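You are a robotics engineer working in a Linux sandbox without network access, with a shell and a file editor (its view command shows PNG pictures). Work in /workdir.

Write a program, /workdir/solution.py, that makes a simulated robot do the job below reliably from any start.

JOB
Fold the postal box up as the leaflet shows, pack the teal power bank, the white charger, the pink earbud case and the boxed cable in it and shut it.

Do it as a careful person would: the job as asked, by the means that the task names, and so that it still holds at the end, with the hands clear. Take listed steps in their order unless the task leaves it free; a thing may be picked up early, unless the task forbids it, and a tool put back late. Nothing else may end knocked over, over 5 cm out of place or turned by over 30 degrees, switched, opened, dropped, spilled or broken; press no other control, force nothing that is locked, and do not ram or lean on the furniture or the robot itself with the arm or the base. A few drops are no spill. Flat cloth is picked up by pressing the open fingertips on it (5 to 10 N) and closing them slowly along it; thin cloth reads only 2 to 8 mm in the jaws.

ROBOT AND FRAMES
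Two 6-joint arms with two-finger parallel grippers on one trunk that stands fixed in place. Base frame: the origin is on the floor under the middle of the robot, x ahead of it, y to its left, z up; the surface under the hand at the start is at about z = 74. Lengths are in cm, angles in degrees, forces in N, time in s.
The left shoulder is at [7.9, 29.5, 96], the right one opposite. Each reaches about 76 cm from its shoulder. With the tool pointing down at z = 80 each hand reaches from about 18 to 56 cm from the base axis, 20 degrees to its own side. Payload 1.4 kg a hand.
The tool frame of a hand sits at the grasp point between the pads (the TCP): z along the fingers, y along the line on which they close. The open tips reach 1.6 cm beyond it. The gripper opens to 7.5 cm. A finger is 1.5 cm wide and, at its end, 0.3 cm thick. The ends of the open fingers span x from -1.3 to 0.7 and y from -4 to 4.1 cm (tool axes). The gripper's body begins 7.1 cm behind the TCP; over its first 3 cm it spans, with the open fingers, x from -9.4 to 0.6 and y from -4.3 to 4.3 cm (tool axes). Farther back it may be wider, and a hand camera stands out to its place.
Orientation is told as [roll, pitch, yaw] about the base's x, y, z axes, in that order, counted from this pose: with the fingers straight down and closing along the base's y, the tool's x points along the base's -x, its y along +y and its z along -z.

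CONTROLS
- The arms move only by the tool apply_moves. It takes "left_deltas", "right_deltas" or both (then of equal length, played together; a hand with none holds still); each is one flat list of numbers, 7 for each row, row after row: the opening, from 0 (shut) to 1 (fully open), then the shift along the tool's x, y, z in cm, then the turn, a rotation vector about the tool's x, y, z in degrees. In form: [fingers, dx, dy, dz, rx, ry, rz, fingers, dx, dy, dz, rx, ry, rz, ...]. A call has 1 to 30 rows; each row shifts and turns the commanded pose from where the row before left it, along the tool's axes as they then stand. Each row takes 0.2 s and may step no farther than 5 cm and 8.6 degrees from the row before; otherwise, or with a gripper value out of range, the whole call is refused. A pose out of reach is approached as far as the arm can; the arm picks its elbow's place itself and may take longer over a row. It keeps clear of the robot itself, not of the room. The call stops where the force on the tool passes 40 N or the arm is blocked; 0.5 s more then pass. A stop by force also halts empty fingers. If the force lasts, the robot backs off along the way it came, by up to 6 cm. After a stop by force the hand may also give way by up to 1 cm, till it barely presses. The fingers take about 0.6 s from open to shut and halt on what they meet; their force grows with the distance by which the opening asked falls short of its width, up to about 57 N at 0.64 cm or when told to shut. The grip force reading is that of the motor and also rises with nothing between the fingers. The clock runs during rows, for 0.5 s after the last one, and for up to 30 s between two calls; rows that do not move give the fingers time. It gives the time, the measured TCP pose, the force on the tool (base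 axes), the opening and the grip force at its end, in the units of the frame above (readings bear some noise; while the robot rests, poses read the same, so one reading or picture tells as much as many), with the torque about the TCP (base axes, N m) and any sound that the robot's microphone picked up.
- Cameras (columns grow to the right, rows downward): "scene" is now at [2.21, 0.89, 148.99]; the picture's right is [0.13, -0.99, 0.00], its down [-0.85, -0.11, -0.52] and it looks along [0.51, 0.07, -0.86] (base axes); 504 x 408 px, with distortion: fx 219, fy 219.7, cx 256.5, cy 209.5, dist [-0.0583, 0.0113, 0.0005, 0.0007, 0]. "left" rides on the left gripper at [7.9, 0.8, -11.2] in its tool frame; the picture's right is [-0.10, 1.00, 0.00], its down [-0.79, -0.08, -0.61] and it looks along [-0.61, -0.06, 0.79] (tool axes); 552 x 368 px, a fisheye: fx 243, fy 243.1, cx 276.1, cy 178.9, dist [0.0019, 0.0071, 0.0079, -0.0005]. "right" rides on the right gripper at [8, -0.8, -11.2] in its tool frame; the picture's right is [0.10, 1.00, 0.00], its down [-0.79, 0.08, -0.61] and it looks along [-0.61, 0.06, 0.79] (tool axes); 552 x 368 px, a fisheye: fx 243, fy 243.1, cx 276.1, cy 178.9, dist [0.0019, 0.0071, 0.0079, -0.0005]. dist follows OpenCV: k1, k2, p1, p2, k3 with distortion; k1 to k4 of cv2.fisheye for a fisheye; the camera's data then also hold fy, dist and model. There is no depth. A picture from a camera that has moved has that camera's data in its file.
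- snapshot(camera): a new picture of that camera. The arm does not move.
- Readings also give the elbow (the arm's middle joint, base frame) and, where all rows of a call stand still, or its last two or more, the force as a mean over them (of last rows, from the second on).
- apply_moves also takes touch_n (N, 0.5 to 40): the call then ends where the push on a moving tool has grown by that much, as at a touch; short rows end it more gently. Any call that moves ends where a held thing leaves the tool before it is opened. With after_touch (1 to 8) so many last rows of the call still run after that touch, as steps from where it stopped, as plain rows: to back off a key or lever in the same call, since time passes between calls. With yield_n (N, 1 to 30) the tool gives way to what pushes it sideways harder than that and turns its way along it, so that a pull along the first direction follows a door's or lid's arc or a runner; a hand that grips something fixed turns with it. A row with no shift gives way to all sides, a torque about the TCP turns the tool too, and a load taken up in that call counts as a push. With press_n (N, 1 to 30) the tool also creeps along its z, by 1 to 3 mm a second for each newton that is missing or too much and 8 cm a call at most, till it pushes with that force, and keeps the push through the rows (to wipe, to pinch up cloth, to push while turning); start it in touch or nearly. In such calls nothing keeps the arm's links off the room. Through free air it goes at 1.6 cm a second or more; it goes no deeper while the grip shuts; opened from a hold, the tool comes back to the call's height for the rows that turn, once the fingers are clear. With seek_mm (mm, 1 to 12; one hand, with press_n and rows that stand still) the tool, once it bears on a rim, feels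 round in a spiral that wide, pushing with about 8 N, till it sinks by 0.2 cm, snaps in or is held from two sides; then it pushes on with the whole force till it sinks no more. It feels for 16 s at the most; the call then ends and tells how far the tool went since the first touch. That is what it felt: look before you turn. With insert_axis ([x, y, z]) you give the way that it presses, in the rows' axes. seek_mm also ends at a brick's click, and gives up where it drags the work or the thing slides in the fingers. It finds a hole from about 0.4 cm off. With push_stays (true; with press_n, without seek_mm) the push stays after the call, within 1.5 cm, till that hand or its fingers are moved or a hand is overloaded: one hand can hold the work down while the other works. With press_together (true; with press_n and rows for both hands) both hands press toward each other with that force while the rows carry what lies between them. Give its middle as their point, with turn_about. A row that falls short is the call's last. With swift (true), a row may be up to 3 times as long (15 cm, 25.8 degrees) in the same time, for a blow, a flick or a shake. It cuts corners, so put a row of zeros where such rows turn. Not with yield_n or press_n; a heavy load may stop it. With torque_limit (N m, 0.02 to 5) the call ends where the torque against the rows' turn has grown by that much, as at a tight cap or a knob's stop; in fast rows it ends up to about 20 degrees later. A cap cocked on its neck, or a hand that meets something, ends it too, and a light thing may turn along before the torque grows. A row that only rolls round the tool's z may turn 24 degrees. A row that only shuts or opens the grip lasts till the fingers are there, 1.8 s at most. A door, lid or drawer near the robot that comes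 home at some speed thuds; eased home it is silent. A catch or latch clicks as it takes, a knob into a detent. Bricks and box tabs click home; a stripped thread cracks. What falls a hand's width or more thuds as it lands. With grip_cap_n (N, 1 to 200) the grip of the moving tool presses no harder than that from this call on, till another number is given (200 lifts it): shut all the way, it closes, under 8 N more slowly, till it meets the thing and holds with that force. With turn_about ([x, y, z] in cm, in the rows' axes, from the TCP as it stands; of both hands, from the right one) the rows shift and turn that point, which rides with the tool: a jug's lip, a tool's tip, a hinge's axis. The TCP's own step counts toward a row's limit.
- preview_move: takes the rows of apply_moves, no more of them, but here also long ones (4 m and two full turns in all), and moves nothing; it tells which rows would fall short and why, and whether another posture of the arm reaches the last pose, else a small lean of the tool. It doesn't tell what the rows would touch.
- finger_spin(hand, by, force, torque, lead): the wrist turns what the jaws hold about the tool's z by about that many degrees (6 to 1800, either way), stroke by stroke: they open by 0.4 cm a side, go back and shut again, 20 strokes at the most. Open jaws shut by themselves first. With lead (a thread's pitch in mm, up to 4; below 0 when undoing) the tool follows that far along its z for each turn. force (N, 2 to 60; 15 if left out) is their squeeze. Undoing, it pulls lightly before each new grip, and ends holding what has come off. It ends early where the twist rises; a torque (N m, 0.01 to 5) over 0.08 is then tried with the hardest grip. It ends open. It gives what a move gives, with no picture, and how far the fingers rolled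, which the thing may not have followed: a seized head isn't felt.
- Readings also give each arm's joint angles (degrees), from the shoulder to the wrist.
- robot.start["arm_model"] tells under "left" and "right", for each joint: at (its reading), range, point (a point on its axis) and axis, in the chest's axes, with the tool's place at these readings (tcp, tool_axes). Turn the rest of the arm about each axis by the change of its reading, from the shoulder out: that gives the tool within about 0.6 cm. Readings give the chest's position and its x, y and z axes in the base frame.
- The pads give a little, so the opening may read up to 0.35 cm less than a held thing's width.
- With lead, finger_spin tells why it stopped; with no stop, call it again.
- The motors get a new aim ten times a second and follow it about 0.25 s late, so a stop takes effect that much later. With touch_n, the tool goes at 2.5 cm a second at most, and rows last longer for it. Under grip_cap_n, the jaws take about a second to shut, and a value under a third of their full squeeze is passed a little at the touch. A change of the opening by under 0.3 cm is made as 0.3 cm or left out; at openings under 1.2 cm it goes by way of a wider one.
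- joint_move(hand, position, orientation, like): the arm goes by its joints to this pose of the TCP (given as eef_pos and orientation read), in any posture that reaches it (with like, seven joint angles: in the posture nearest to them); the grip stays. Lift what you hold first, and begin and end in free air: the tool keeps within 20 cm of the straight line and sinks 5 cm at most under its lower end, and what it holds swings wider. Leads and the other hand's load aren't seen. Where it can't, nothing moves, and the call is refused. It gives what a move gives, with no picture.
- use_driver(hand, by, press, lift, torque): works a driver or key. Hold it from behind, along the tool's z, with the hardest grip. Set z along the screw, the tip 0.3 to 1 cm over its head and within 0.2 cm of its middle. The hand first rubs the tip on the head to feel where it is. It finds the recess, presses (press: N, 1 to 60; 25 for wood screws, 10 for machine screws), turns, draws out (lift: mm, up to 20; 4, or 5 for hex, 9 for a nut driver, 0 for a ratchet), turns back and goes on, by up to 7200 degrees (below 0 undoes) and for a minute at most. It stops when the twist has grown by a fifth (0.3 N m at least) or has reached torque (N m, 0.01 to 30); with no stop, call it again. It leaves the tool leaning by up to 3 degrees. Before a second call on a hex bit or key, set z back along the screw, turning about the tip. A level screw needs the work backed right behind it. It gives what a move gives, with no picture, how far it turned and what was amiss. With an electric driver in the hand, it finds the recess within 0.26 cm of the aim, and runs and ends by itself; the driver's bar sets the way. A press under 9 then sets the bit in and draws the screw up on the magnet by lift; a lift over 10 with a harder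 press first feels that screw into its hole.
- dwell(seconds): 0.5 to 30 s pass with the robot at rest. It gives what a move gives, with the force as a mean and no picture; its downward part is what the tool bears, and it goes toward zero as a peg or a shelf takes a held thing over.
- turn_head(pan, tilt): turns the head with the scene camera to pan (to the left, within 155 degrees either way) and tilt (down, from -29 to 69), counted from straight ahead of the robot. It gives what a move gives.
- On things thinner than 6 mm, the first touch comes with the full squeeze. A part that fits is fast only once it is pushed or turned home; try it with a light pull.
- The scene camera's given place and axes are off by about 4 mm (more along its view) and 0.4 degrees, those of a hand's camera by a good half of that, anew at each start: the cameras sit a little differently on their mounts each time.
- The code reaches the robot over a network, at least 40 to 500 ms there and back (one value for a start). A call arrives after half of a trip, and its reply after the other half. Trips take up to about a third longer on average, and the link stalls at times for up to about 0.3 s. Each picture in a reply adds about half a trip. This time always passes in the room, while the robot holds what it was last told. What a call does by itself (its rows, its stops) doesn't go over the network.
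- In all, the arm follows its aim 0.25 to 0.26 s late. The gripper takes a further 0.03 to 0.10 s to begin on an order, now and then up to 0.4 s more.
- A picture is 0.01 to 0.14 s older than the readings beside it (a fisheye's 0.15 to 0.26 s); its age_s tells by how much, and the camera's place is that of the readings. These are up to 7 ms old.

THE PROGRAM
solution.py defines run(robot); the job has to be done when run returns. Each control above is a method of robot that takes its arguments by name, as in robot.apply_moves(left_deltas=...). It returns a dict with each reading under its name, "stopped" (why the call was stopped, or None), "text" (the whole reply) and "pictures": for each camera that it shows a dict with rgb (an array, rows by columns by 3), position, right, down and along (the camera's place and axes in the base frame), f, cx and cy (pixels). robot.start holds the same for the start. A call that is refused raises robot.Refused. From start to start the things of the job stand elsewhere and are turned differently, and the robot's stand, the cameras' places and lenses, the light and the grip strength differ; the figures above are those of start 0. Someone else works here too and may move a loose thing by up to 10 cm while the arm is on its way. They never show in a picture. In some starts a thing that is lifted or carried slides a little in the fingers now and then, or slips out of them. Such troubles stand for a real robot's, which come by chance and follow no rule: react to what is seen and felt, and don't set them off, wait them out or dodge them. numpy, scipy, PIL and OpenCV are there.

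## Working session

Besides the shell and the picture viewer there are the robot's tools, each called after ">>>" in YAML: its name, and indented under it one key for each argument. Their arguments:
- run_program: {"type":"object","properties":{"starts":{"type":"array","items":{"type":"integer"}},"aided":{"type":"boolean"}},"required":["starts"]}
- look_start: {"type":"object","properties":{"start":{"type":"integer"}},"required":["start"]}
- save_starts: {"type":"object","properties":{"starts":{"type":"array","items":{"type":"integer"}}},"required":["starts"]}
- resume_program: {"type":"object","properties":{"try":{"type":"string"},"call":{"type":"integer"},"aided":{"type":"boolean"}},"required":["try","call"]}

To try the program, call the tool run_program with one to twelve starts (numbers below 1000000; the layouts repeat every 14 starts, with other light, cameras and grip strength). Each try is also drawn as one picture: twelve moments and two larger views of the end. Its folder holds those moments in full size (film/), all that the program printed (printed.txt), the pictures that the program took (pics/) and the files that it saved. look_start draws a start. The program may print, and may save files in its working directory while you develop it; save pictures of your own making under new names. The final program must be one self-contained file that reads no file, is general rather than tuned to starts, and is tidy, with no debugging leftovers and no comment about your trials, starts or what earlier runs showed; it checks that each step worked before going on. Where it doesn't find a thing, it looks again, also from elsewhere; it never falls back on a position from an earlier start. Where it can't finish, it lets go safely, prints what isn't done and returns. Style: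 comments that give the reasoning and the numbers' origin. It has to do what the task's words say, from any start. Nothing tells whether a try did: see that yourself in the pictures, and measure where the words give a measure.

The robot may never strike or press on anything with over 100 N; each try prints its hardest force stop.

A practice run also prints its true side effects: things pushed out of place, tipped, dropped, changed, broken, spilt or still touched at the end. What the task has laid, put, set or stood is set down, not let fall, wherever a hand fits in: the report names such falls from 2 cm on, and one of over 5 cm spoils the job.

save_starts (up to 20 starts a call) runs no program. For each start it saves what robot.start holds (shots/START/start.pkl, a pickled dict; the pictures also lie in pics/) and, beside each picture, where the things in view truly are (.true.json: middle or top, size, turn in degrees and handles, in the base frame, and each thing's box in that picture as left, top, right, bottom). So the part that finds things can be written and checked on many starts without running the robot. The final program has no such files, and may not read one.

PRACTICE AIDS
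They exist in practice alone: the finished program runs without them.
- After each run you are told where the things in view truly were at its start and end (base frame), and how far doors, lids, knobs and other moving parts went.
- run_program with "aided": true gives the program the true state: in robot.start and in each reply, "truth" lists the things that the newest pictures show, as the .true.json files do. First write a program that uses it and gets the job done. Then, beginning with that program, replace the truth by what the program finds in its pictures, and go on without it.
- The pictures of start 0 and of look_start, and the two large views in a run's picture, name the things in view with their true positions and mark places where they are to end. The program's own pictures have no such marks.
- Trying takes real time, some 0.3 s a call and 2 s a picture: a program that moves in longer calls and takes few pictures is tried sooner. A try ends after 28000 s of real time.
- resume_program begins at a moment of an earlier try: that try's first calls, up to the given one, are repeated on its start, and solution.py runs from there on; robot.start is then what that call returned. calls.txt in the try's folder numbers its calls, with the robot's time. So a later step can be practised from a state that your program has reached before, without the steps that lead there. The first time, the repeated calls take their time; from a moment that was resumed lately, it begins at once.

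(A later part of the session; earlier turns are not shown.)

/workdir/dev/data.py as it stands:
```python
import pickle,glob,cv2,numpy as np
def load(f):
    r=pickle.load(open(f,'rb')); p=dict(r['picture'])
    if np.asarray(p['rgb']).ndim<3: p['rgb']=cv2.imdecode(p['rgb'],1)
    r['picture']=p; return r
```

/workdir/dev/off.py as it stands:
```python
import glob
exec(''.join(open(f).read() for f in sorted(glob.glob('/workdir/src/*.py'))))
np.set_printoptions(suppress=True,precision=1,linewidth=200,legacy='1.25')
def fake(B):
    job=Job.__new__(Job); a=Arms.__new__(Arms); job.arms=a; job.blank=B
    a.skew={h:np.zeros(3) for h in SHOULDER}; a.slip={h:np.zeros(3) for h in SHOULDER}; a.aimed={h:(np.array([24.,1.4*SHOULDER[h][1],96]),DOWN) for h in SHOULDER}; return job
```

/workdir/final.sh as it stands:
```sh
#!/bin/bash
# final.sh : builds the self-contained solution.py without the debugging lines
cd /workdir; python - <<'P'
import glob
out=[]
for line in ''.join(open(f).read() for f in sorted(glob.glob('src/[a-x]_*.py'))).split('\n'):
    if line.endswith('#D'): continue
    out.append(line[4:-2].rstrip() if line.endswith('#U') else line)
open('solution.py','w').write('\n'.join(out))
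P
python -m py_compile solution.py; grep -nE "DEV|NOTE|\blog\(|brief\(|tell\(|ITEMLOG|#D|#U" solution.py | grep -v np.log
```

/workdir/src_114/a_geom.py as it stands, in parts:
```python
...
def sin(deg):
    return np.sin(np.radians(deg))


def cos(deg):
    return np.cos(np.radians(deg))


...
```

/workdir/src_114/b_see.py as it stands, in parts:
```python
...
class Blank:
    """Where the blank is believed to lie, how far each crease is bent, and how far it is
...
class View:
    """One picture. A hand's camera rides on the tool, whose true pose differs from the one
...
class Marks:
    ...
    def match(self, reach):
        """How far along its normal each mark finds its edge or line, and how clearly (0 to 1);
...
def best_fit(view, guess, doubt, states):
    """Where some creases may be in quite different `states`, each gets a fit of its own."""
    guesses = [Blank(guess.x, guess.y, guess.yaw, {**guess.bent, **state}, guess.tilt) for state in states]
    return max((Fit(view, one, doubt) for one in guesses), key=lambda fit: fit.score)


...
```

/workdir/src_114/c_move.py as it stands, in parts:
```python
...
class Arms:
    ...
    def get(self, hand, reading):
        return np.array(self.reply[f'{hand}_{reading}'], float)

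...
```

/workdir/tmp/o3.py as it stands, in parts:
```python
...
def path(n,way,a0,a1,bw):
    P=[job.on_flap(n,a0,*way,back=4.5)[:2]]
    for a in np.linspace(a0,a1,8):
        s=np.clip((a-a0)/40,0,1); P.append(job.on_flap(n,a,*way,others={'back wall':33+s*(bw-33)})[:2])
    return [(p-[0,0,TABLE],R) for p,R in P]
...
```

```bash
cd /workdir; python - <<'P'
from PIL import Image
fs=['runs/114_start62/v%03d.jpg'%k for k in (65,74,105,110,125,127,129,130,133)]
W=552;H=368
im=Image.new('RGB',(3*W,3*H))
for i,f in enumerate(fs):
    im.paste(Image.open(f).resize((W,H)),((i%3)*W,(i//3)*H))
im.save('tmp/o.png')
P
cat src/a_geom.py
```

```text
import copy
import re

import cv2
import numpy as np
from scipy import ndimage
from scipy.spatial import distance
from scipy.spatial.transform import Rotation

# ---------------------------------------------------------------- geometry

X, Y, Z = np.eye(3)
TABLE = 74.0            # height of the work surface, as the task gives it
TIP = 1.6               # the fingertips reach this far beyond the TCP
SPAN = 7.5              # full opening of the gripper
DOWN = np.diag([-1., 1., -1.])      # tool axes at orientation [0, 0, 0]
SHOULDER = {'left': np.array([6., 30., 96.]), 'right': np.array([6., -30., 96.])}


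def sin(deg):
    return np.sin(np.radians(deg))


def cos(deg):
    return np.cos(np.radians(deg))


def unit(v):
    return v / np.maximum(np.linalg.norm(v, axis=-1, keepdims=True), 1e-9)


def turn(vector):
    """Rotation matrix of a rotation vector given in degrees."""
    return Rotation.from_rotvec(vector, degrees=True).as_matrix()


def turn_of(matrix):
    return Rotation.from_matrix(matrix).as_rotvec(degrees=True)


def wrist(hand, p, R):
    """The wrist's centre, from the first joint's axis (lengths from arm_model)."""
    return p - 16.63 * R[:, 2] - 4.4 * R[:, 0] - SHOULDER[hand]


def joints(hand, p, R):
    """Joint angles for a tool pose, the reach that the arm has left (cm), and each joint's
    line as a point and an axis."""
    side = 1 if hand == 'right' else -1
    w, z = wrist(hand, p, R), R[:, 2]
    out = unit(w * [1, 1, 0])
    across = np.cross(Z, out)
    pitch = np.degrees(np.arctan2(z @ out, z[2])) % 360
    sway = np.degrees(np.arcsin(np.clip(z @ across, -1, 1)))
    x, h = w @ out - 2 - 7.38 * sin(pitch), w[2] - 7.38 * cos(pitch)
    upper, fore, far = 26.4, 25.22, np.hypot(x, h)
    bend = np.degrees(np.arccos(np.clip((far**2 - upper**2 - fore**2) / (2 * upper * fore), -1, 1)))
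    lift = np.degrees(np.arctan2(x, h) - np.arctan2(fore * sin(bend), upper + fore * cos(bend)))
    front = cos(pitch) * out - sin(pitch) * Z
    roll = np.degrees(np.arctan2(front @ R[:, 1], front @ R[:, 0]))
    angles = [side * np.degrees(np.arctan2(w[1], w[0])), lift, bend + 13.75,
              pitch - lift - bend - 13.75, 90 - side * sway, -side * roll]
    points = [0 * Z, 2 * out, (2 + upper * sin(lift)) * out + upper * cos(lift) * Z, (2 + x) * out + h * Z, w, w]
    return np.array(angles), upper + fore - far, (SHOULDER[hand] + points, np.array([Z, across, across, across, front, z]))


def pushing(hand, p, R, point, force):
    """The pose to ask for so that the soft arm stays at (p, R) while its `point` exerts `force`."""
    points, axes = joints(hand, p, R)[2]
    torques = np.sum(axes * np.cross(point - points, force), axis=1) / 100
    # degrees per N m, from the lag of the readings behind the command under load
    spins = axes * (torques * [0.16, 0.14, 0.17, 1.9, 1.9, 1.9])[:, None]
    return p + np.radians(np.cross(spins, p - points).sum(axis=0)), turn(spins.sum(axis=0)) @ R


def ease(hand, p, R):
    """Degrees between a pose and the nearest joint limit; negative if out of reach."""
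    q, spare, _ = joints(hand, p, R)
    if spare <= 0:
        return 5 * spare
    return min(np.min(q - [-148, -88, 14, -88, 2, -118]), np.min([173, 118, 175, 88, 178, 118] - q))


# Balls that stand for an arm where the robot keeps the two apart, fitted to preview_move's
# answers: link (0 forearm, 1 wrist, 2 hand), centre in that link's axes, radius.
BALLS = np.array([(0, -2.8, 5.6, 2, 1.9), (0, -8, 0, 4, 3.5), (0, 1.7, 0, -1.1, 4.7), (1, -5.4, 0, -3.1, 3.2),
                  (1, 0.4, 0, 6.7, 3.4), (1, -1.9, 0, -0.4, 3.6), (2, -4.7, 0, -15.1, 3.3), (2, -8, 0, -9.6, 2.6),
                  (2, -6.7, 5.3, -9, 1.2), (2, -6.7, -5.3, -9, 1.2), (2, -2.6, 0, -6.3, 2.8), (2, 0, 0, 0.5, 1.3),
                  (2, 8.5, 0, -12, 2), (2, 3.9, 0, -12, 1.2)])


def balls(hand, p, R):
    points, axes = joints(hand, p, R)[2]
    links = [(points[k], np.c_[a, axes[1], np.cross(a, axes[1])])
             for k in (3, 4) for a in [unit(points[k] - points[k - 1])]] + [(p, R)]
    return np.array([links[int(b[0])][0] + links[int(b[0])][1] @ b[1:4] for b in BALLS])


def gap(one, other):
    """Room (cm) between an arm's balls and the other arm's, the robot's table-high base, the
    arm's own post and the mast behind; the last three are fitted like the balls, but only to 2 cm."""
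    x, y, z = one.T
    base = np.hypot(np.maximum(x - 16.8, 0), np.maximum(z - 86.6, 0))
    post = np.hypot(np.hypot(x - 3.8, abs(y) - 30), np.maximum(z - 96, 0)) - 7.3
    return np.min(np.c_[distance.cdist(one, other) - BALLS[:, 4], base - 1, post - 1, x + 4] - BALLS[:, 4:])
```

View /workdir/tmp/o.png

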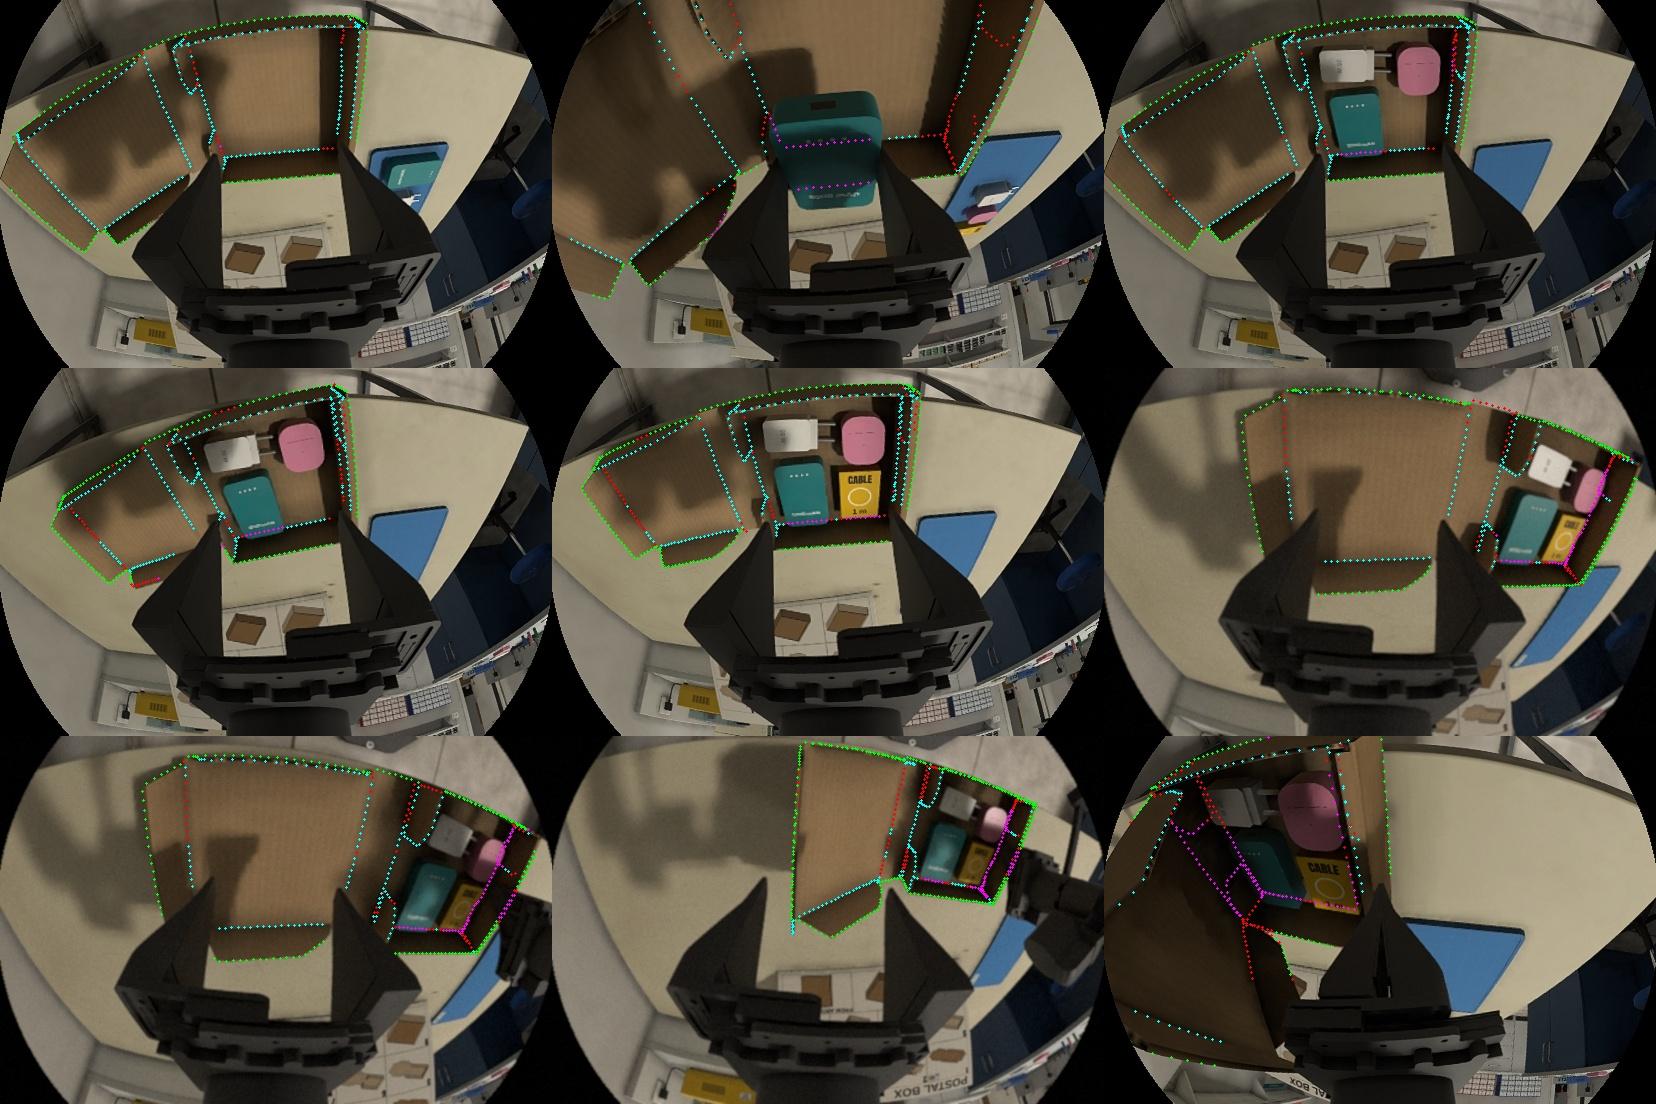

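```bash
cd /workdir; python - <<'P'
from PIL import Image
import glob,pickle,json,re
import numpy as np
fs=sorted(glob.glob('runs/114_start64/film/*'))[-2:]+['runs/114_start64/v%03d.jpg'%k for k in (49,50,51,52)]
W=552;H=400
im=Image.new('RGB',(3*W,2*H))
for i,f in enumerate(fs):
    im.paste(Image.open(f).resize((W,H)),((i%3)*W,(i//3)*H))
im.save('tmp/o.png')
for k in (46,47,48,49,50,51,52,54):
    d=pickle.load(open('runs/114_start64/v%03d.pkl'%k,'rb')); b=d['box']
    print(k,b['centre'],round(b['yaw']%360-180),b['tilt'],b['call'],d['call'],{a:np.round(v,1) for a,v in d['guess'].items() if a!='bent'}, np.round(d['limbs'][10:22:11],1).tolist() if d['cam']=='right' else '')
for l in open('runs/114_start64/states.txt'):
    d=json.loads(l); print(d['calls'],d['taken'],d['held'],d['grip'] and d['grip'][0],d['skew']['left'],d['slip']['left'])
t=np.array(d['tray']); print(t.min(0),t.max(0),t[::12].round(1).tolist())
s=lambda d:np.sin(np.radians(d)); c=lambda d:np.cos(np.radians(d))
for st in (55,56,57,58,59,60,61,63,65):
    out=[]
    for l in open(f'runs/114_start{st}/detail.txt'):
        m=re.match(r'(bent|push \d+|out|check|pressed) ?(-?\d+ )?(\d+)\??,(\d+)\??,(\d+)',l)
        if m:
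            b,li,tu=map(float,m.groups()[2:]); a=180-b-li
            v=-8.68-4.81*c(b)+16.31*c(a)+4.1*c(a-tu); z=.14+4.81*s(b)+16.31*s(a)+4.1*s(a-tu)
            out.append(f'{m[1][:2]}{a:.0f}/{(m[2] or "").strip()}:{v:.1f},{z:.1f}')
    print(st,' '.join(out))
P
grep -n "MIDDLE\|ASIDE\|SHALLOW" src/d_crease.py; grep -n "quality = " -B12 -A4 src/b_see.py
```

```text
46 [40.1, -8.4, 76.2] -46 13 521 521 {'x': np.int64(39), 'y': np.float64(-8.5), 'yaw': np.int64(-46), 'tilt': np.int64(14)} [[49.4, 7.6, 103.2], [46.5, -1.5, 76.0]]
47 [40.1, -8.8, 76.4] -45 14 531 531 {'x': np.int64(39), 'y': np.float64(-8.5), 'yaw': np.int64(-46), 'tilt': np.int64(14)} [[49.5, 7.5, 103.2], [46.4, -1.7, 76.1]]
48 [41.1, -8.8, 76.7] -44 16 536 536 {'x': np.float64(43.5), 'y': np.float64(-11.5), 'yaw': np.int64(-44), 'tilt': np.int64(17)} [[51.4, 7.4, 102.6], [48.6, -2.7, 76.3]]
49 [41.1, -8.5, 76.5] -44 15 547 547 {'x': np.float64(43.5), 'y': np.float64(-11.5), 'yaw': np.int64(-44), 'tilt': np.int64(17)} [[51.4, 7.4, 102.6], [48.6, -2.5, 76.2]]
50 [45.3, -14.1, 82.5] -29 16 552 552 {'x': np.int64(39), 'y': np.int64(-8), 'yaw': np.int64(0), 'tilt': np.float64(0.0)} [[45.3, 7.5, 107.2], [49.7, -5.8, 81.6]]
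51 [45.3, -14.1, 82.5] -29 16 555 555 {'x': np.int64(39), 'y': np.int64(-8), 'yaw': np.int64(0), 'tilt': np.float64(0.0)} [[45.3, 7.5, 107.2], [49.7, -5.8, 81.5]]
52 [44.9, -14.6, 74.1] -32 0 567 567 {'x': np.int64(39), 'y': np.int64(-8), 'yaw': np.int64(0), 'tilt': np.float64(0.0)} 
54 [44.9, -14.6, 74.1] -32 0 574 574 {'x': np.float64(44.8), 'y': np.float64(-14.4), 'yaw': np.float64(-32.5), 'tilt': np.float64(0.0)} 
7 None None None [0.0, 0.0, 0.0] [0.0, 0.0, 0.0]
193 None None None [0.0, 0.0, 0.0] [0.0, 0.0, 0.0]
338 None None None [0.0, 0.0, 0.0] [0.0, 0.0, 0.0]
357 None None None [-2.34, -3.94, 0.88] [-1.0, -0.28, 1.2]
374 None None None [-2.35, -4.01, 2.24] [-1.6, -0.3, 0.92]
384 None None None [-2.32, -4.03, 1.58] [-1.08, -0.29, 0.93]
426 None None None [-2.83, -4.09, 1.29] [-1.07, -0.63, 0.2]
463 [-4, 30, 2] [41.0, -13.0, -2.0, 0.0] [-4.8, 8.29, 3.3856] [-2.43, -3.8, 1.62] [-1.25, -0.28, 1.05]
498 [0, 18, 2] [41.0, -12.0, 0.0, 0.0] [-0.4944, 8.29, 3.5217] [-2.31, -3.9, 1.65] [-1.25, -0.25, 1.03]
516 [0, 18, 2] [41.0, -12.0, 0.0, 0.0] [-0.4944, 8.29, 3.5217] [-2.31, -3.9, 1.65] [-1.25, -0.25, 1.03]
531 [0, 18, 2] [39.0, -8.5, -46.0, 14.0] [-0.4944, 8.29, 3.5217] [-2.31, -3.9, 1.65] [-1.25, -0.25, 1.03]
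547 [0, 18, 2] [43.5, -11.5, -44.0, 17.0] [-0.4944, 8.29, 3.5217] [-2.31, -3.9, 1.65] [-1.25, -0.25, 1.03]
570 None None None [-2.31, -3.9, 1.65] [-1.25, -0.25, 1.03]
570 None None None [-2.31, -3.9, 1.65] [-1.25, -0.25, 1.03]
570 None None None [-2.31, -3.9, 1.65] [-1.25, -0.25, 1.03]
590 None None None [-2.59, -17.46, 2.14] [-1.17, -0.27, 6.57]
590 None None None [-2.59, -17.46, 2.14] [-1.17, -0.27, 6.57]
590 None None None [-2.59, -17.46, 2.14] [-1.17, -0.27, 6.57]
[40.40000153  3.5       ] [73.59999847 22.        ] [[40.4, 16.7], [41.3, 11.2], [42.3, 5.7], [49.1, 4.6], [61.9, 6.8], [73.6, 8.8], [72.7, 14.3], [71.7, 19.8], [64.9, 20.9], [52.1, 18.7]]
55 be22/24:7.2,7.1 pu22/22:7.3,7.1 pu22/21:7.3,7.0 pu21/19:7.3,6.8 pu18/17:7.3,5.9 pu7/10:7.5,2.8 ou4/8:7.6,2.0 ch4/:7.6,2.0 pr-2/:7.6,0.3 ch-3/:7.4,-0.0
56 be21/23:7.0,6.8 pu21/21:7.0,6.8 pu21/19:7.0,6.7 pu14/15:7.2,4.8 pu7/8:7.6,2.8 ou7/8:7.7,2.9 ch7/:7.7,2.9 pr-2/:7.6,0.3 ch-3/:7.6,-0.0
57 be21/23:7.3,6.9 pu21/20:7.6,6.9 pu21/19:7.7,6.9 pu19/17:7.9,6.3 pu14/13:7.9,4.9 pu14/13:7.9,4.9 pu14/13:7.9,4.9 pu14/13:7.9,4.9 ou15/12:7.9,5.1 ch40/:7.0,14.4 be21/23:6.9,6.8 pu21/21:7.1,6.8 pu21/20:7.1,6.7 pu19/17:7.1,6.2 pu11/12:7.1,4.0 pu4/6:7.6,2.0 ou3/8:7.6,1.7 ch3/:7.6,1.7 pr-3/:7.5,-0.0 ch-3/:7.3,-0.0
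58 be23/24:7.2,7.4 pu23/23:7.2,7.4 pu24/21:7.3,7.7 pu24/20:7.3,7.6 pu22/19:7.3,7.0 pu14/15:7.5,4.8 pu7/7:7.7,2.9 ou5/6:7.7,2.3 ch5/:7.7,2.3 pr-3/:7.6,-0.0 ch-3/:7.5,-0.0
59 be20/23:7.2,6.5 pu19/20:7.5,6.3 pu19/19:7.5,6.2 pu17/17:7.6,5.7 pu10/11:7.7,3.7 pu3/5:7.6,1.7 ou2/7:7.7,1.4 ch2/:7.7,1.4 pr-3/:7.6,-0.0 ch-3/:7.4,-0.0
60 be23/24:7.0,7.4 pu24/23:7.0,7.6 pu23/21:7.3,7.4 pu23/21:7.4,7.4 pu23/20:7.4,7.4 pu21/18:7.5,6.8 pu11/11:7.7,4.0 pu0/2:7.7,0.9 ou-1/6:7.6,0.6 ch-1/:7.6,0.6 pr-3/:7.6,-0.0 ch-3/:7.6,-0.0
61 be23/23:7.1,7.3 pu22/21:7.2,7.0 pu22/20:7.2,7.0 pu21/18:7.1,6.7 pu13/13:7.1,4.5 pu5/7:7.7,2.3 ou5/8:7.7,2.3 ch5/:7.7,2.3 pr-2/:7.5,0.3 ch-3/:7.3,-0.0
63 be23/23:7.2,7.4 pu23/20:7.4,7.4 pu23/19:7.6,7.4 pu20/17:7.7,6.6 pu14/13:7.9,4.9 pu14/12:7.9,4.8 pu14/12:7.9,4.8 pu14/12:7.9,4.8 ou15/12:7.9,5.1 ch14/:7.9,4.9 pr14/:7.9,4.9 ch14/:7.9,4.9
65 be22/22:7.2,7.1 pu22/19:7.4,7.1 pu22/18:7.4,7.1 pu12/13:7.7,4.3 pu5/7:7.7,2.3 ou3/7:7.6,1.7 ch3/:7.6,1.7 pr-1/:7.6,0.6 ch-1/:7.6,0.6
219:MIDDLE, ASIDE, SHALLOW = (0, 18, 2), (-4, 30, 2), (0, 18, 3)
464-            foot = eye[:2] + (rim - eye[:2]) * (eye[2] - top) / (eye[2] - top + height)
465-            hull = cv2.convexHull(np.int32((np.r_[rim, foot] - origin)[:, ::-1] / cell + 0.5))
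466-            return cv2.fillConvexPoly(np.zeros(plan.shape, np.uint8), hull, 1) > 0
467-
468-        def score(guesses):
469-            return np.array([plan[covered(*guess)].sum() for guess in guesses])
470-
471-        # a squarish thing also fits fairly well when turned by a right angle
472-        tries = [base + search(lambda more: score(base + more), np.array([0.8, 0.8, 20])) for base in np.outer((0, 60, 120), Z)]
473-        best = tries[np.argmax(score(tries))]
474-        inside = covered(*best)
475-        beside = ndimage.binary_dilation(inside, iterations=12) & ~inside
476:        quality = min(plan[inside].mean() / max(shown[inside].mean(), 0.85), 0.15 - plan[beside].mean() / max(shown[beside].mean(), 0.7))
477-        found.append((quality, np.array([*origin + 9 + best[:2], top - height]), best[2]))
478-    return max(found, key=lambda one: one[0], default=(0,))
```

View /workdir/tmp/o.png

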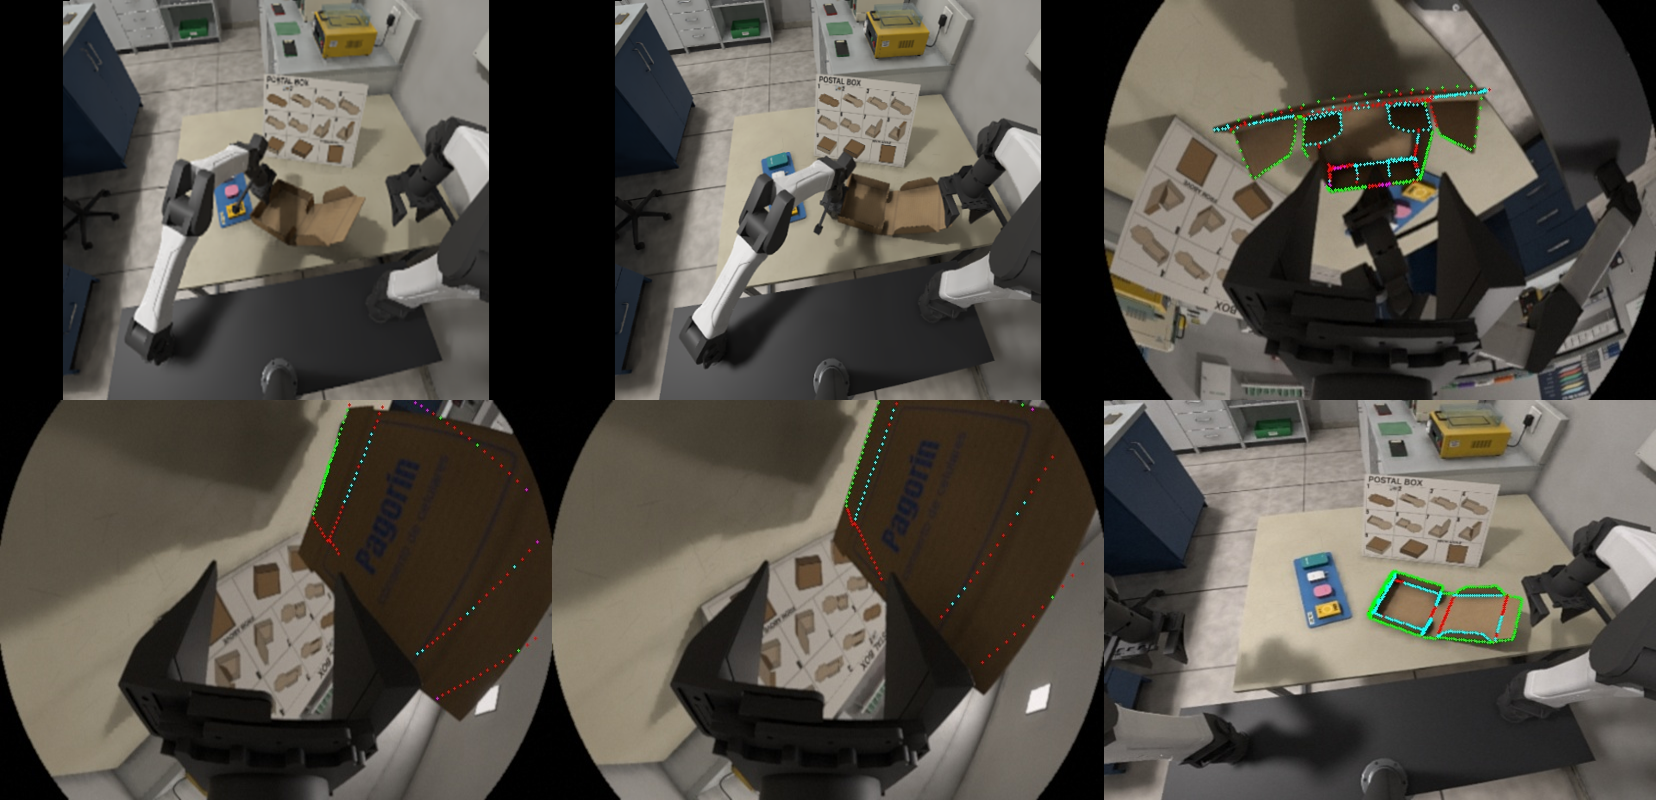

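```bash
cd /workdir; cat tmp/u9.py | head -40; cat tmp/t9.py | head -30; cat > tmp/w2.py <<'P'
import sys,glob,pickle,cv2,numpy as np
sys.path.insert(0,'/workdir')
import importlib
S=importlib.import_module('solution')
from multiprocessing import Pool
def one(f):
    d=pickle.load(open(f,'rb'))
    if 'push_ear' not in d['who']: return
    name=[n for n in d['doubt'] if 'ear' in n and d['doubt'][n]>7][0]
    if 'far' not in name: return
    out=[]
    for extra in ({}, {'far side':8}):
        pic=dict(d['picture']); pic['rgb']=cv2.imdecode(pic['rgb'],1)
        v=S.View(pic,[],d['limbs'],d['tool'],d['opening'],*d['start'][:2]) if 0 else None
        v=S.View(pic,[],d['limbs'],d['tool'],d['opening'],d['skew'],d['slip']); v.mount=d['mount']
        g=d['guess']; bent=dict(g['bent'])
        if extra: bent['far side']-=7
        fit=S.best_fit(v,S.Blank(g['x'],g['y'],g['yaw'],bent,g['tilt']),{**d['doubt'],**extra},({},))
        out.append(f"{fit.blank.bent[name]:.0f},{fit.blank.bent['far side']:.0f} ({fit.share:.2f})")
    return f"{f[5:]} true {d['truth'].get(name,0):.0f},{d['truth'].get('far side',0):.0f} was {d['blank']['bent'][name]:.0f},{d['blank']['bent']['far side']:.0f} guess {g['bent'][name]:.0f},{g['bent']['far side']:.0f} | "+' | '.join(out)
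if __name__=='__main__':
    fs=sorted(glob.glob('runs/114_start*/v0[1-4]*.pkl')+glob.glob('runs/111_start*/v0[1-4]*.pkl'))
    with Pool(2) as p:
        for r in p.imap(one,fs,8):
            if r: print(r,flush=True)
P
./final.sh; time python tmp/w2.py
```

```text
exec(open('/workdir/dev/off.py').read()); exec(open('/workdir/dev/data.py').read())
for s,ks,g0 in ((47,(101,102),100),(47,(108,109),107),(49,(80,81),79),(49,(87,),86),(53,(94,95),93)):
  T=[]
  for f in sorted(glob.glob(f'runs/111_start{s}/v*.pkl'))[::4]:
    r=load(f)
    if r['cam']=='left' and len(T)<4: View(r['picture'],T,(),r['tool'],r['opening'],r['skew'],r['slip'],r['mount'])
  g=load(f'runs/111_start{s}/v{g0:03d}.pkl')['guess']
  for k in ks:
    r=load(f'runs/111_start{s}/v{k:03d}.pkl'); st=r['start']; t=r['truth']; out=[]
    for state in (SHUT,{**SHUT,'lid':85.},{'back wall':86,'lid':70,'tuck':50},{**SPRUNG[0],'back wall':86.},SPRUNG[0]):
        v=View(r['picture'],list(T),r['limbs'],r['tool'],r['opening'],st[4:7],st[7:10],r['mount'])
        doubt={**r['doubt'],'place':0,'yaw':0,'slip':1.5,'skew':2,'back wall':3,'lid':6,'tuck':6}
        F=best_fit(v,Blank(g['x'],g['y'],g['yaw'],g['bent']),doubt,[state]); b=F.blank.bent
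        out.append(f"{F.score:.0f} {F.share:.2f} {b['back wall']:.0f},{b['lid']:.0f},{b['tuck']:.0f} {F.view.slip}|")
    print(s,k,[round(t.get(n,-1)) for n in ('back wall','lid','tuck')],*out)
exec(open('/workdir/dev/off.py').read())
DEV.update(dry=True,loud=False)
BENT={**LOCKED,'near back ear':88,'far back ear':88,'back wall':35,'lid':7}
def setup(x,y,yaw,tilt,bent):
    B0=Blank(x,y,0); job=fake(B0)
    p,R,_=job.finger('left',B0,[0,FRONT-0.35,2],0,0,pitch=18); grip=(B0.local(p),B0.axes().T@R)
    B=Blank(x,y,yaw,None,tilt); B.bent.update(bent); job.blank=B
    job.arms.aimed['left']=(B.world(grip[0]),B.axes()@grip[1]); return job
for pose in ((39,-5,-46,19),(40.5,-5,-46,19),(42,-5,-46,19),(39,-7.5,-46,19),(39,-5,-46,0),(39,-5,-46,10),(39,-5,-25,10),(39,-8,0,0)):
  for bw,ld in ((35,7),(30,3),(42,10)):
    job=setup(*pose,{**BENT,'back wall':bw,'lid':ld})
    print(pose,bw,ld,job.hem('far wing',.8),job.hem('near wing',.8), round(job.arms.room('left',*job.arms.aimed['left'])))
253:        # log(red / green) and log(green / blue) ignore shadows
111_start42/v032.pkl true 59,68 was 76,75 guess 72,75 | 76,75 (0.90) | 69,69 (0.90)
111_start44/v030.pkl true 64,0 was 76,79 guess 72,79 | 63,79 (0.88) | 73,74 (0.89)
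111_start45/v027.pkl true 64,68 was 73,76 guess 72,77 | 73,76 (0.90) | 67,70 (0.91)
111_start46/v036.pkl true 63,0 was 78,76 guess 72,77 | 78,76 (0.90) | 64,69 (0.92)
111_start47/v048.pkl true 60,0 was 60,74 guess 72,75 | 60,74 (0.93) | 68,66 (0.94)
111_start47/v049.pkl true 70,0 was 77,73 guess 79,74 | 77,73 (0.90) | 72,66 (0.92)
111_start48/v034.pkl true 61,66 was 77,74 guess 72,75 | 68,74 (0.91) | 77,71 (0.91)
111_start49/v032.pkl true 62,0 was 71,78 guess 72,79 | 71,78 (0.91) | 71,74 (0.92)
111_start50/v037.pkl true 56,71 was 63,78 guess 72,79 | 63,78 (0.90) | 61,75 (0.90)
111_start51/v028.pkl true 64,72 was 75,79 guess 72,80 | 75,79 (0.90) | 74,73 (0.90)
111_start52/v029.pkl true 57,70 was 71,77 guess 72,77 | 72,77 (0.90) | 72,74 (0.91)
111_start53/v033.pkl true 66,70 was 76,78 guess 72,79 | 76,78 (0.91) | 75,72 (0.92)
114_start54/v033.pkl true 84,0 was 85,78 guess 72,79 | 85,78 (0.90) | 87,70 (0.92)
114_start55/v028.pkl true 60,71 was 70,79 guess 72,80 | 70,79 (0.89) | 70,74 (0.89)
114_start56/v041.pkl true 67,67 was 76,76 guess 72,77 | 75,76 (0.92) | 69,67 (0.94)
114_start57/v034.pkl true 60,66 was 73,74 guess 72,75 | 72,74 (0.89) | 69,67 (0.89)
114_start58/v030.pkl true 63,70 was 63,78 guess 72,79 | 63,78 (0.90) | 74,73 (0.91)
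114_start59/v029.pkl true 61,70 was 73,77 guess 72,78 | 73,77 (0.90) | 74,72 (0.91)
114_start60/v033.pkl true 65,0 was 65,79 guess 72,81 | 65,80 (0.87) | 75,74 (0.88)
114_start61/v041.pkl true 59,0 was 61,77 guess 72,78 | 61,77 (0.92) | 71,69 (0.93)
114_start61/v042.pkl true 66,0 was 76,76 guess 79,77 | 76,76 (0.92) | 76,67 (0.93)
114_start62/v040.pkl true 60,70 was 67,78 guess 72,79 | 67,78 (0.88) | 62,73 (0.90)
114_start63/v032.pkl true 61,0 was 62,77 guess 72,78 | 62,77 (0.88) | 71,71 (0.89)
114_start64/v029.pkl true 56,73 was 63,79 guess 72,80 | 62,79 (0.88) | 59,75 (0.89)
114_start65/v033.pkl true 62,71 was 62,79 guess 72,79 | 62,79 (0.92) | 63,72 (0.93)
114_start65/v034.pkl true 68,70 was 79,78 guess 79,79 | 79,78 (0.89) | 80,70 (0.90)
real	0m31.524s
user	1m1.287s
sys	0m0.335s
```

```bash
cd /workdir; python - <<'P'
import pickle,glob
import numpy as np
for s in range(54,66):
    out=[]
    for f in sorted(glob.glob(f'runs/114_start{s}/v0[1-4]*.pkl')):
        d=pickle.load(open(f,'rb'))
        if 'raise_front' in d['who'] or 'push_ear' in d['who'] or ('face_front' in d['who'] and 'align' in d['who']):
            t=d['truth']; b=d['box']
            out.append(f"{d['who'][2][:4]}:"+','.join(f"{t.get(n,0):.0f}" for n in ('near front ear','far front ear','near side','far side'))+f" {b['centre'][0]},{b['centre'][1]},{b['yaw']%360-180:.1f},t{b['tilt']}")
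    print(s,' | '.join(out[:7]))
from PIL import Image
fs=['runs/114_start54/v%03d.jpg'%k for k in (31,32,33,35,36,37)]
W=552;H=368
im=Image.new('RGB',(3*W,2*H))
for i,f in enumerate(fs):
    im.paste(Image.open(f).resize((W,H)),((i%3)*W,(i//3)*H))
im.save('tmp/o.png')
P
```

```text
54 face:-1,-0,88,77 39.5,-13.4,3.0,t0 | push:68,-0,89,0 39.9,-13.8,1.0,t0 | push:68,84,89,0 40.0,-14.0,0.0,t0 | face:68,84,82,0 40.1,-13.7,1.0,t0 | rais:89,84,92,0 40.3,-13.7,1.0,t0 | face:80,84,82,0 39.4,-13.4,3.0,t0 | face:80,84,82,0 39.9,-12.9,3.0,t0
55 face:-1,-1,87,78 38.5,-14.5,2.0,t0 | push:61,-1,86,78 38.8,-14.6,1.0,t0 | push:66,-1,86,78 38.8,-14.6,1.0,t0 | push:66,60,86,71 38.7,-14.5,2.0,t0 | face:66,60,81,78 38.5,-14.3,3.0,t0 | rais:88,60,92,67 38.5,-14.2,2.0,t0
56 face:-1,-0,87,76 39.8,-13.8,1.0,t0 | push:62,-0,87,76 40.0,-14.1,-1.0,t0 | push:62,67,87,67 40.0,-14.0,0.0,t0 | face:62,67,81,76 40.1,-14.0,0.0,t0 | rais:87,67,91,69 40.4,-14.0,-1.0,t0
57 face:-1,-0,86,73 40.1,-13.9,1.0,t0 | push:64,-0,86,73 40.3,-14.0,1.0,t0 | push:64,60,86,66 40.3,-13.9,1.0,t0 | face:64,60,80,74 40.3,-13.9,1.0,t0 | rais:85,60,89,64 40.5,-13.9,0.0,t0
58 face:-1,0,87,76 39.7,-14.2,0.0,t0 | push:64,0,87,76 39.8,-14.2,0.0,t0 | push:64,63,87,70 39.8,-14.2,0.0,t0 | face:64,63,80,77 39.8,-14.1,-1.0,t0 | rais:87,63,90,67 39.8,-14.2,-2.0,t0
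59 face:-1,-1,86,76 39.3,-14.6,2.0,t0 | push:58,-1,86,76 39.3,-14.6,2.0,t0 | push:68,-1,86,76 39.3,-14.6,2.0,t0 | push:68,61,86,70 39.3,-14.6,2.0,t0 | face:67,61,80,77 39.1,-14.5,2.0,t0 | rais:87,61,90,66 39.0,-14.3,2.0,t0
60 face:-1,-1,85,0 39.5,-14.5,1.0,t0 | push:63,-1,84,78 39.9,-14.7,0.0,t0 | push:63,65,84,0 39.7,-14.6,1.0,t0 | face:63,65,79,0 39.4,-14.5,1.0,t0 | rais:85,65,89,0 39.4,-14.4,1.0,t0
61 face:-0,-0,86,0 40.6,-16.1,0.0,t0 | push:61,-0,86,0 40.8,-16.2,-1.0,t0 | push:64,-0,86,0 40.8,-16.2,-1.0,t0 | push:64,59,86,0 40.8,-16.2,-1.0,t0 | push:64,66,86,0 40.8,-16.1,-1.0,t0 | face:64,66,80,0 40.9,-16.2,-1.0,t0 | rais:86,66,90,0 41.1,-16.2,-2.0,t0
62 face:-1,-0,84,76 40.1,-14.7,2.0,t1 | push:54,-0,85,76 40.2,-15.0,1.0,t1 | push:61,-0,85,76 40.1,-14.9,1.0,t1 | push:70,-0,85,76 40.1,-14.9,1.0,t1 | push:70,60,85,70 39.9,-14.9,1.0,t1 | face:69,60,79,76 39.7,-14.8,1.0,t0 | rais:84,60,89,66 39.5,-15.0,1.0,t0
63 face:-0,-0,86,0 39.5,-13.6,1.0,t0 | push:62,-0,85,0 39.7,-13.8,0.0,t0 | push:66,-0,85,0 39.7,-13.8,0.0,t0 | push:66,61,85,0 39.7,-13.7,0.0,t0 | face:66,61,79,0 40.0,-13.4,1.0,t0 | rais:85,61,89,0 40.0,-13.5,0.0,t0
64 face:-1,-1,85,78 39.9,-17.9,0.0,t0 | push:63,-1,85,78 40.2,-18.1,-1.0,t0 | push:63,56,84,73 40.2,-18.0,-1.0,t0 | face:63,56,78,78 40.0,-18.1,-2.0,t0 | rais:85,59,89,64 39.9,-18.3,-2.0,t0
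65 face:-1,-1,84,78 40.2,-15.0,1.0,t0 | push:59,-1,84,78 40.5,-15.1,0.0,t0 | push:66,-1,84,78 40.4,-15.1,0.0,t0 | push:66,62,85,71 40.1,-15.0,1.0,t0 | push:66,68,85,70 40.2,-15.0,1.0,t0 | face:66,68,79,78 40.0,-15.0,1.0,t0 | rais:85,68,89,71 40.1,-15.0,0.0,t0
```

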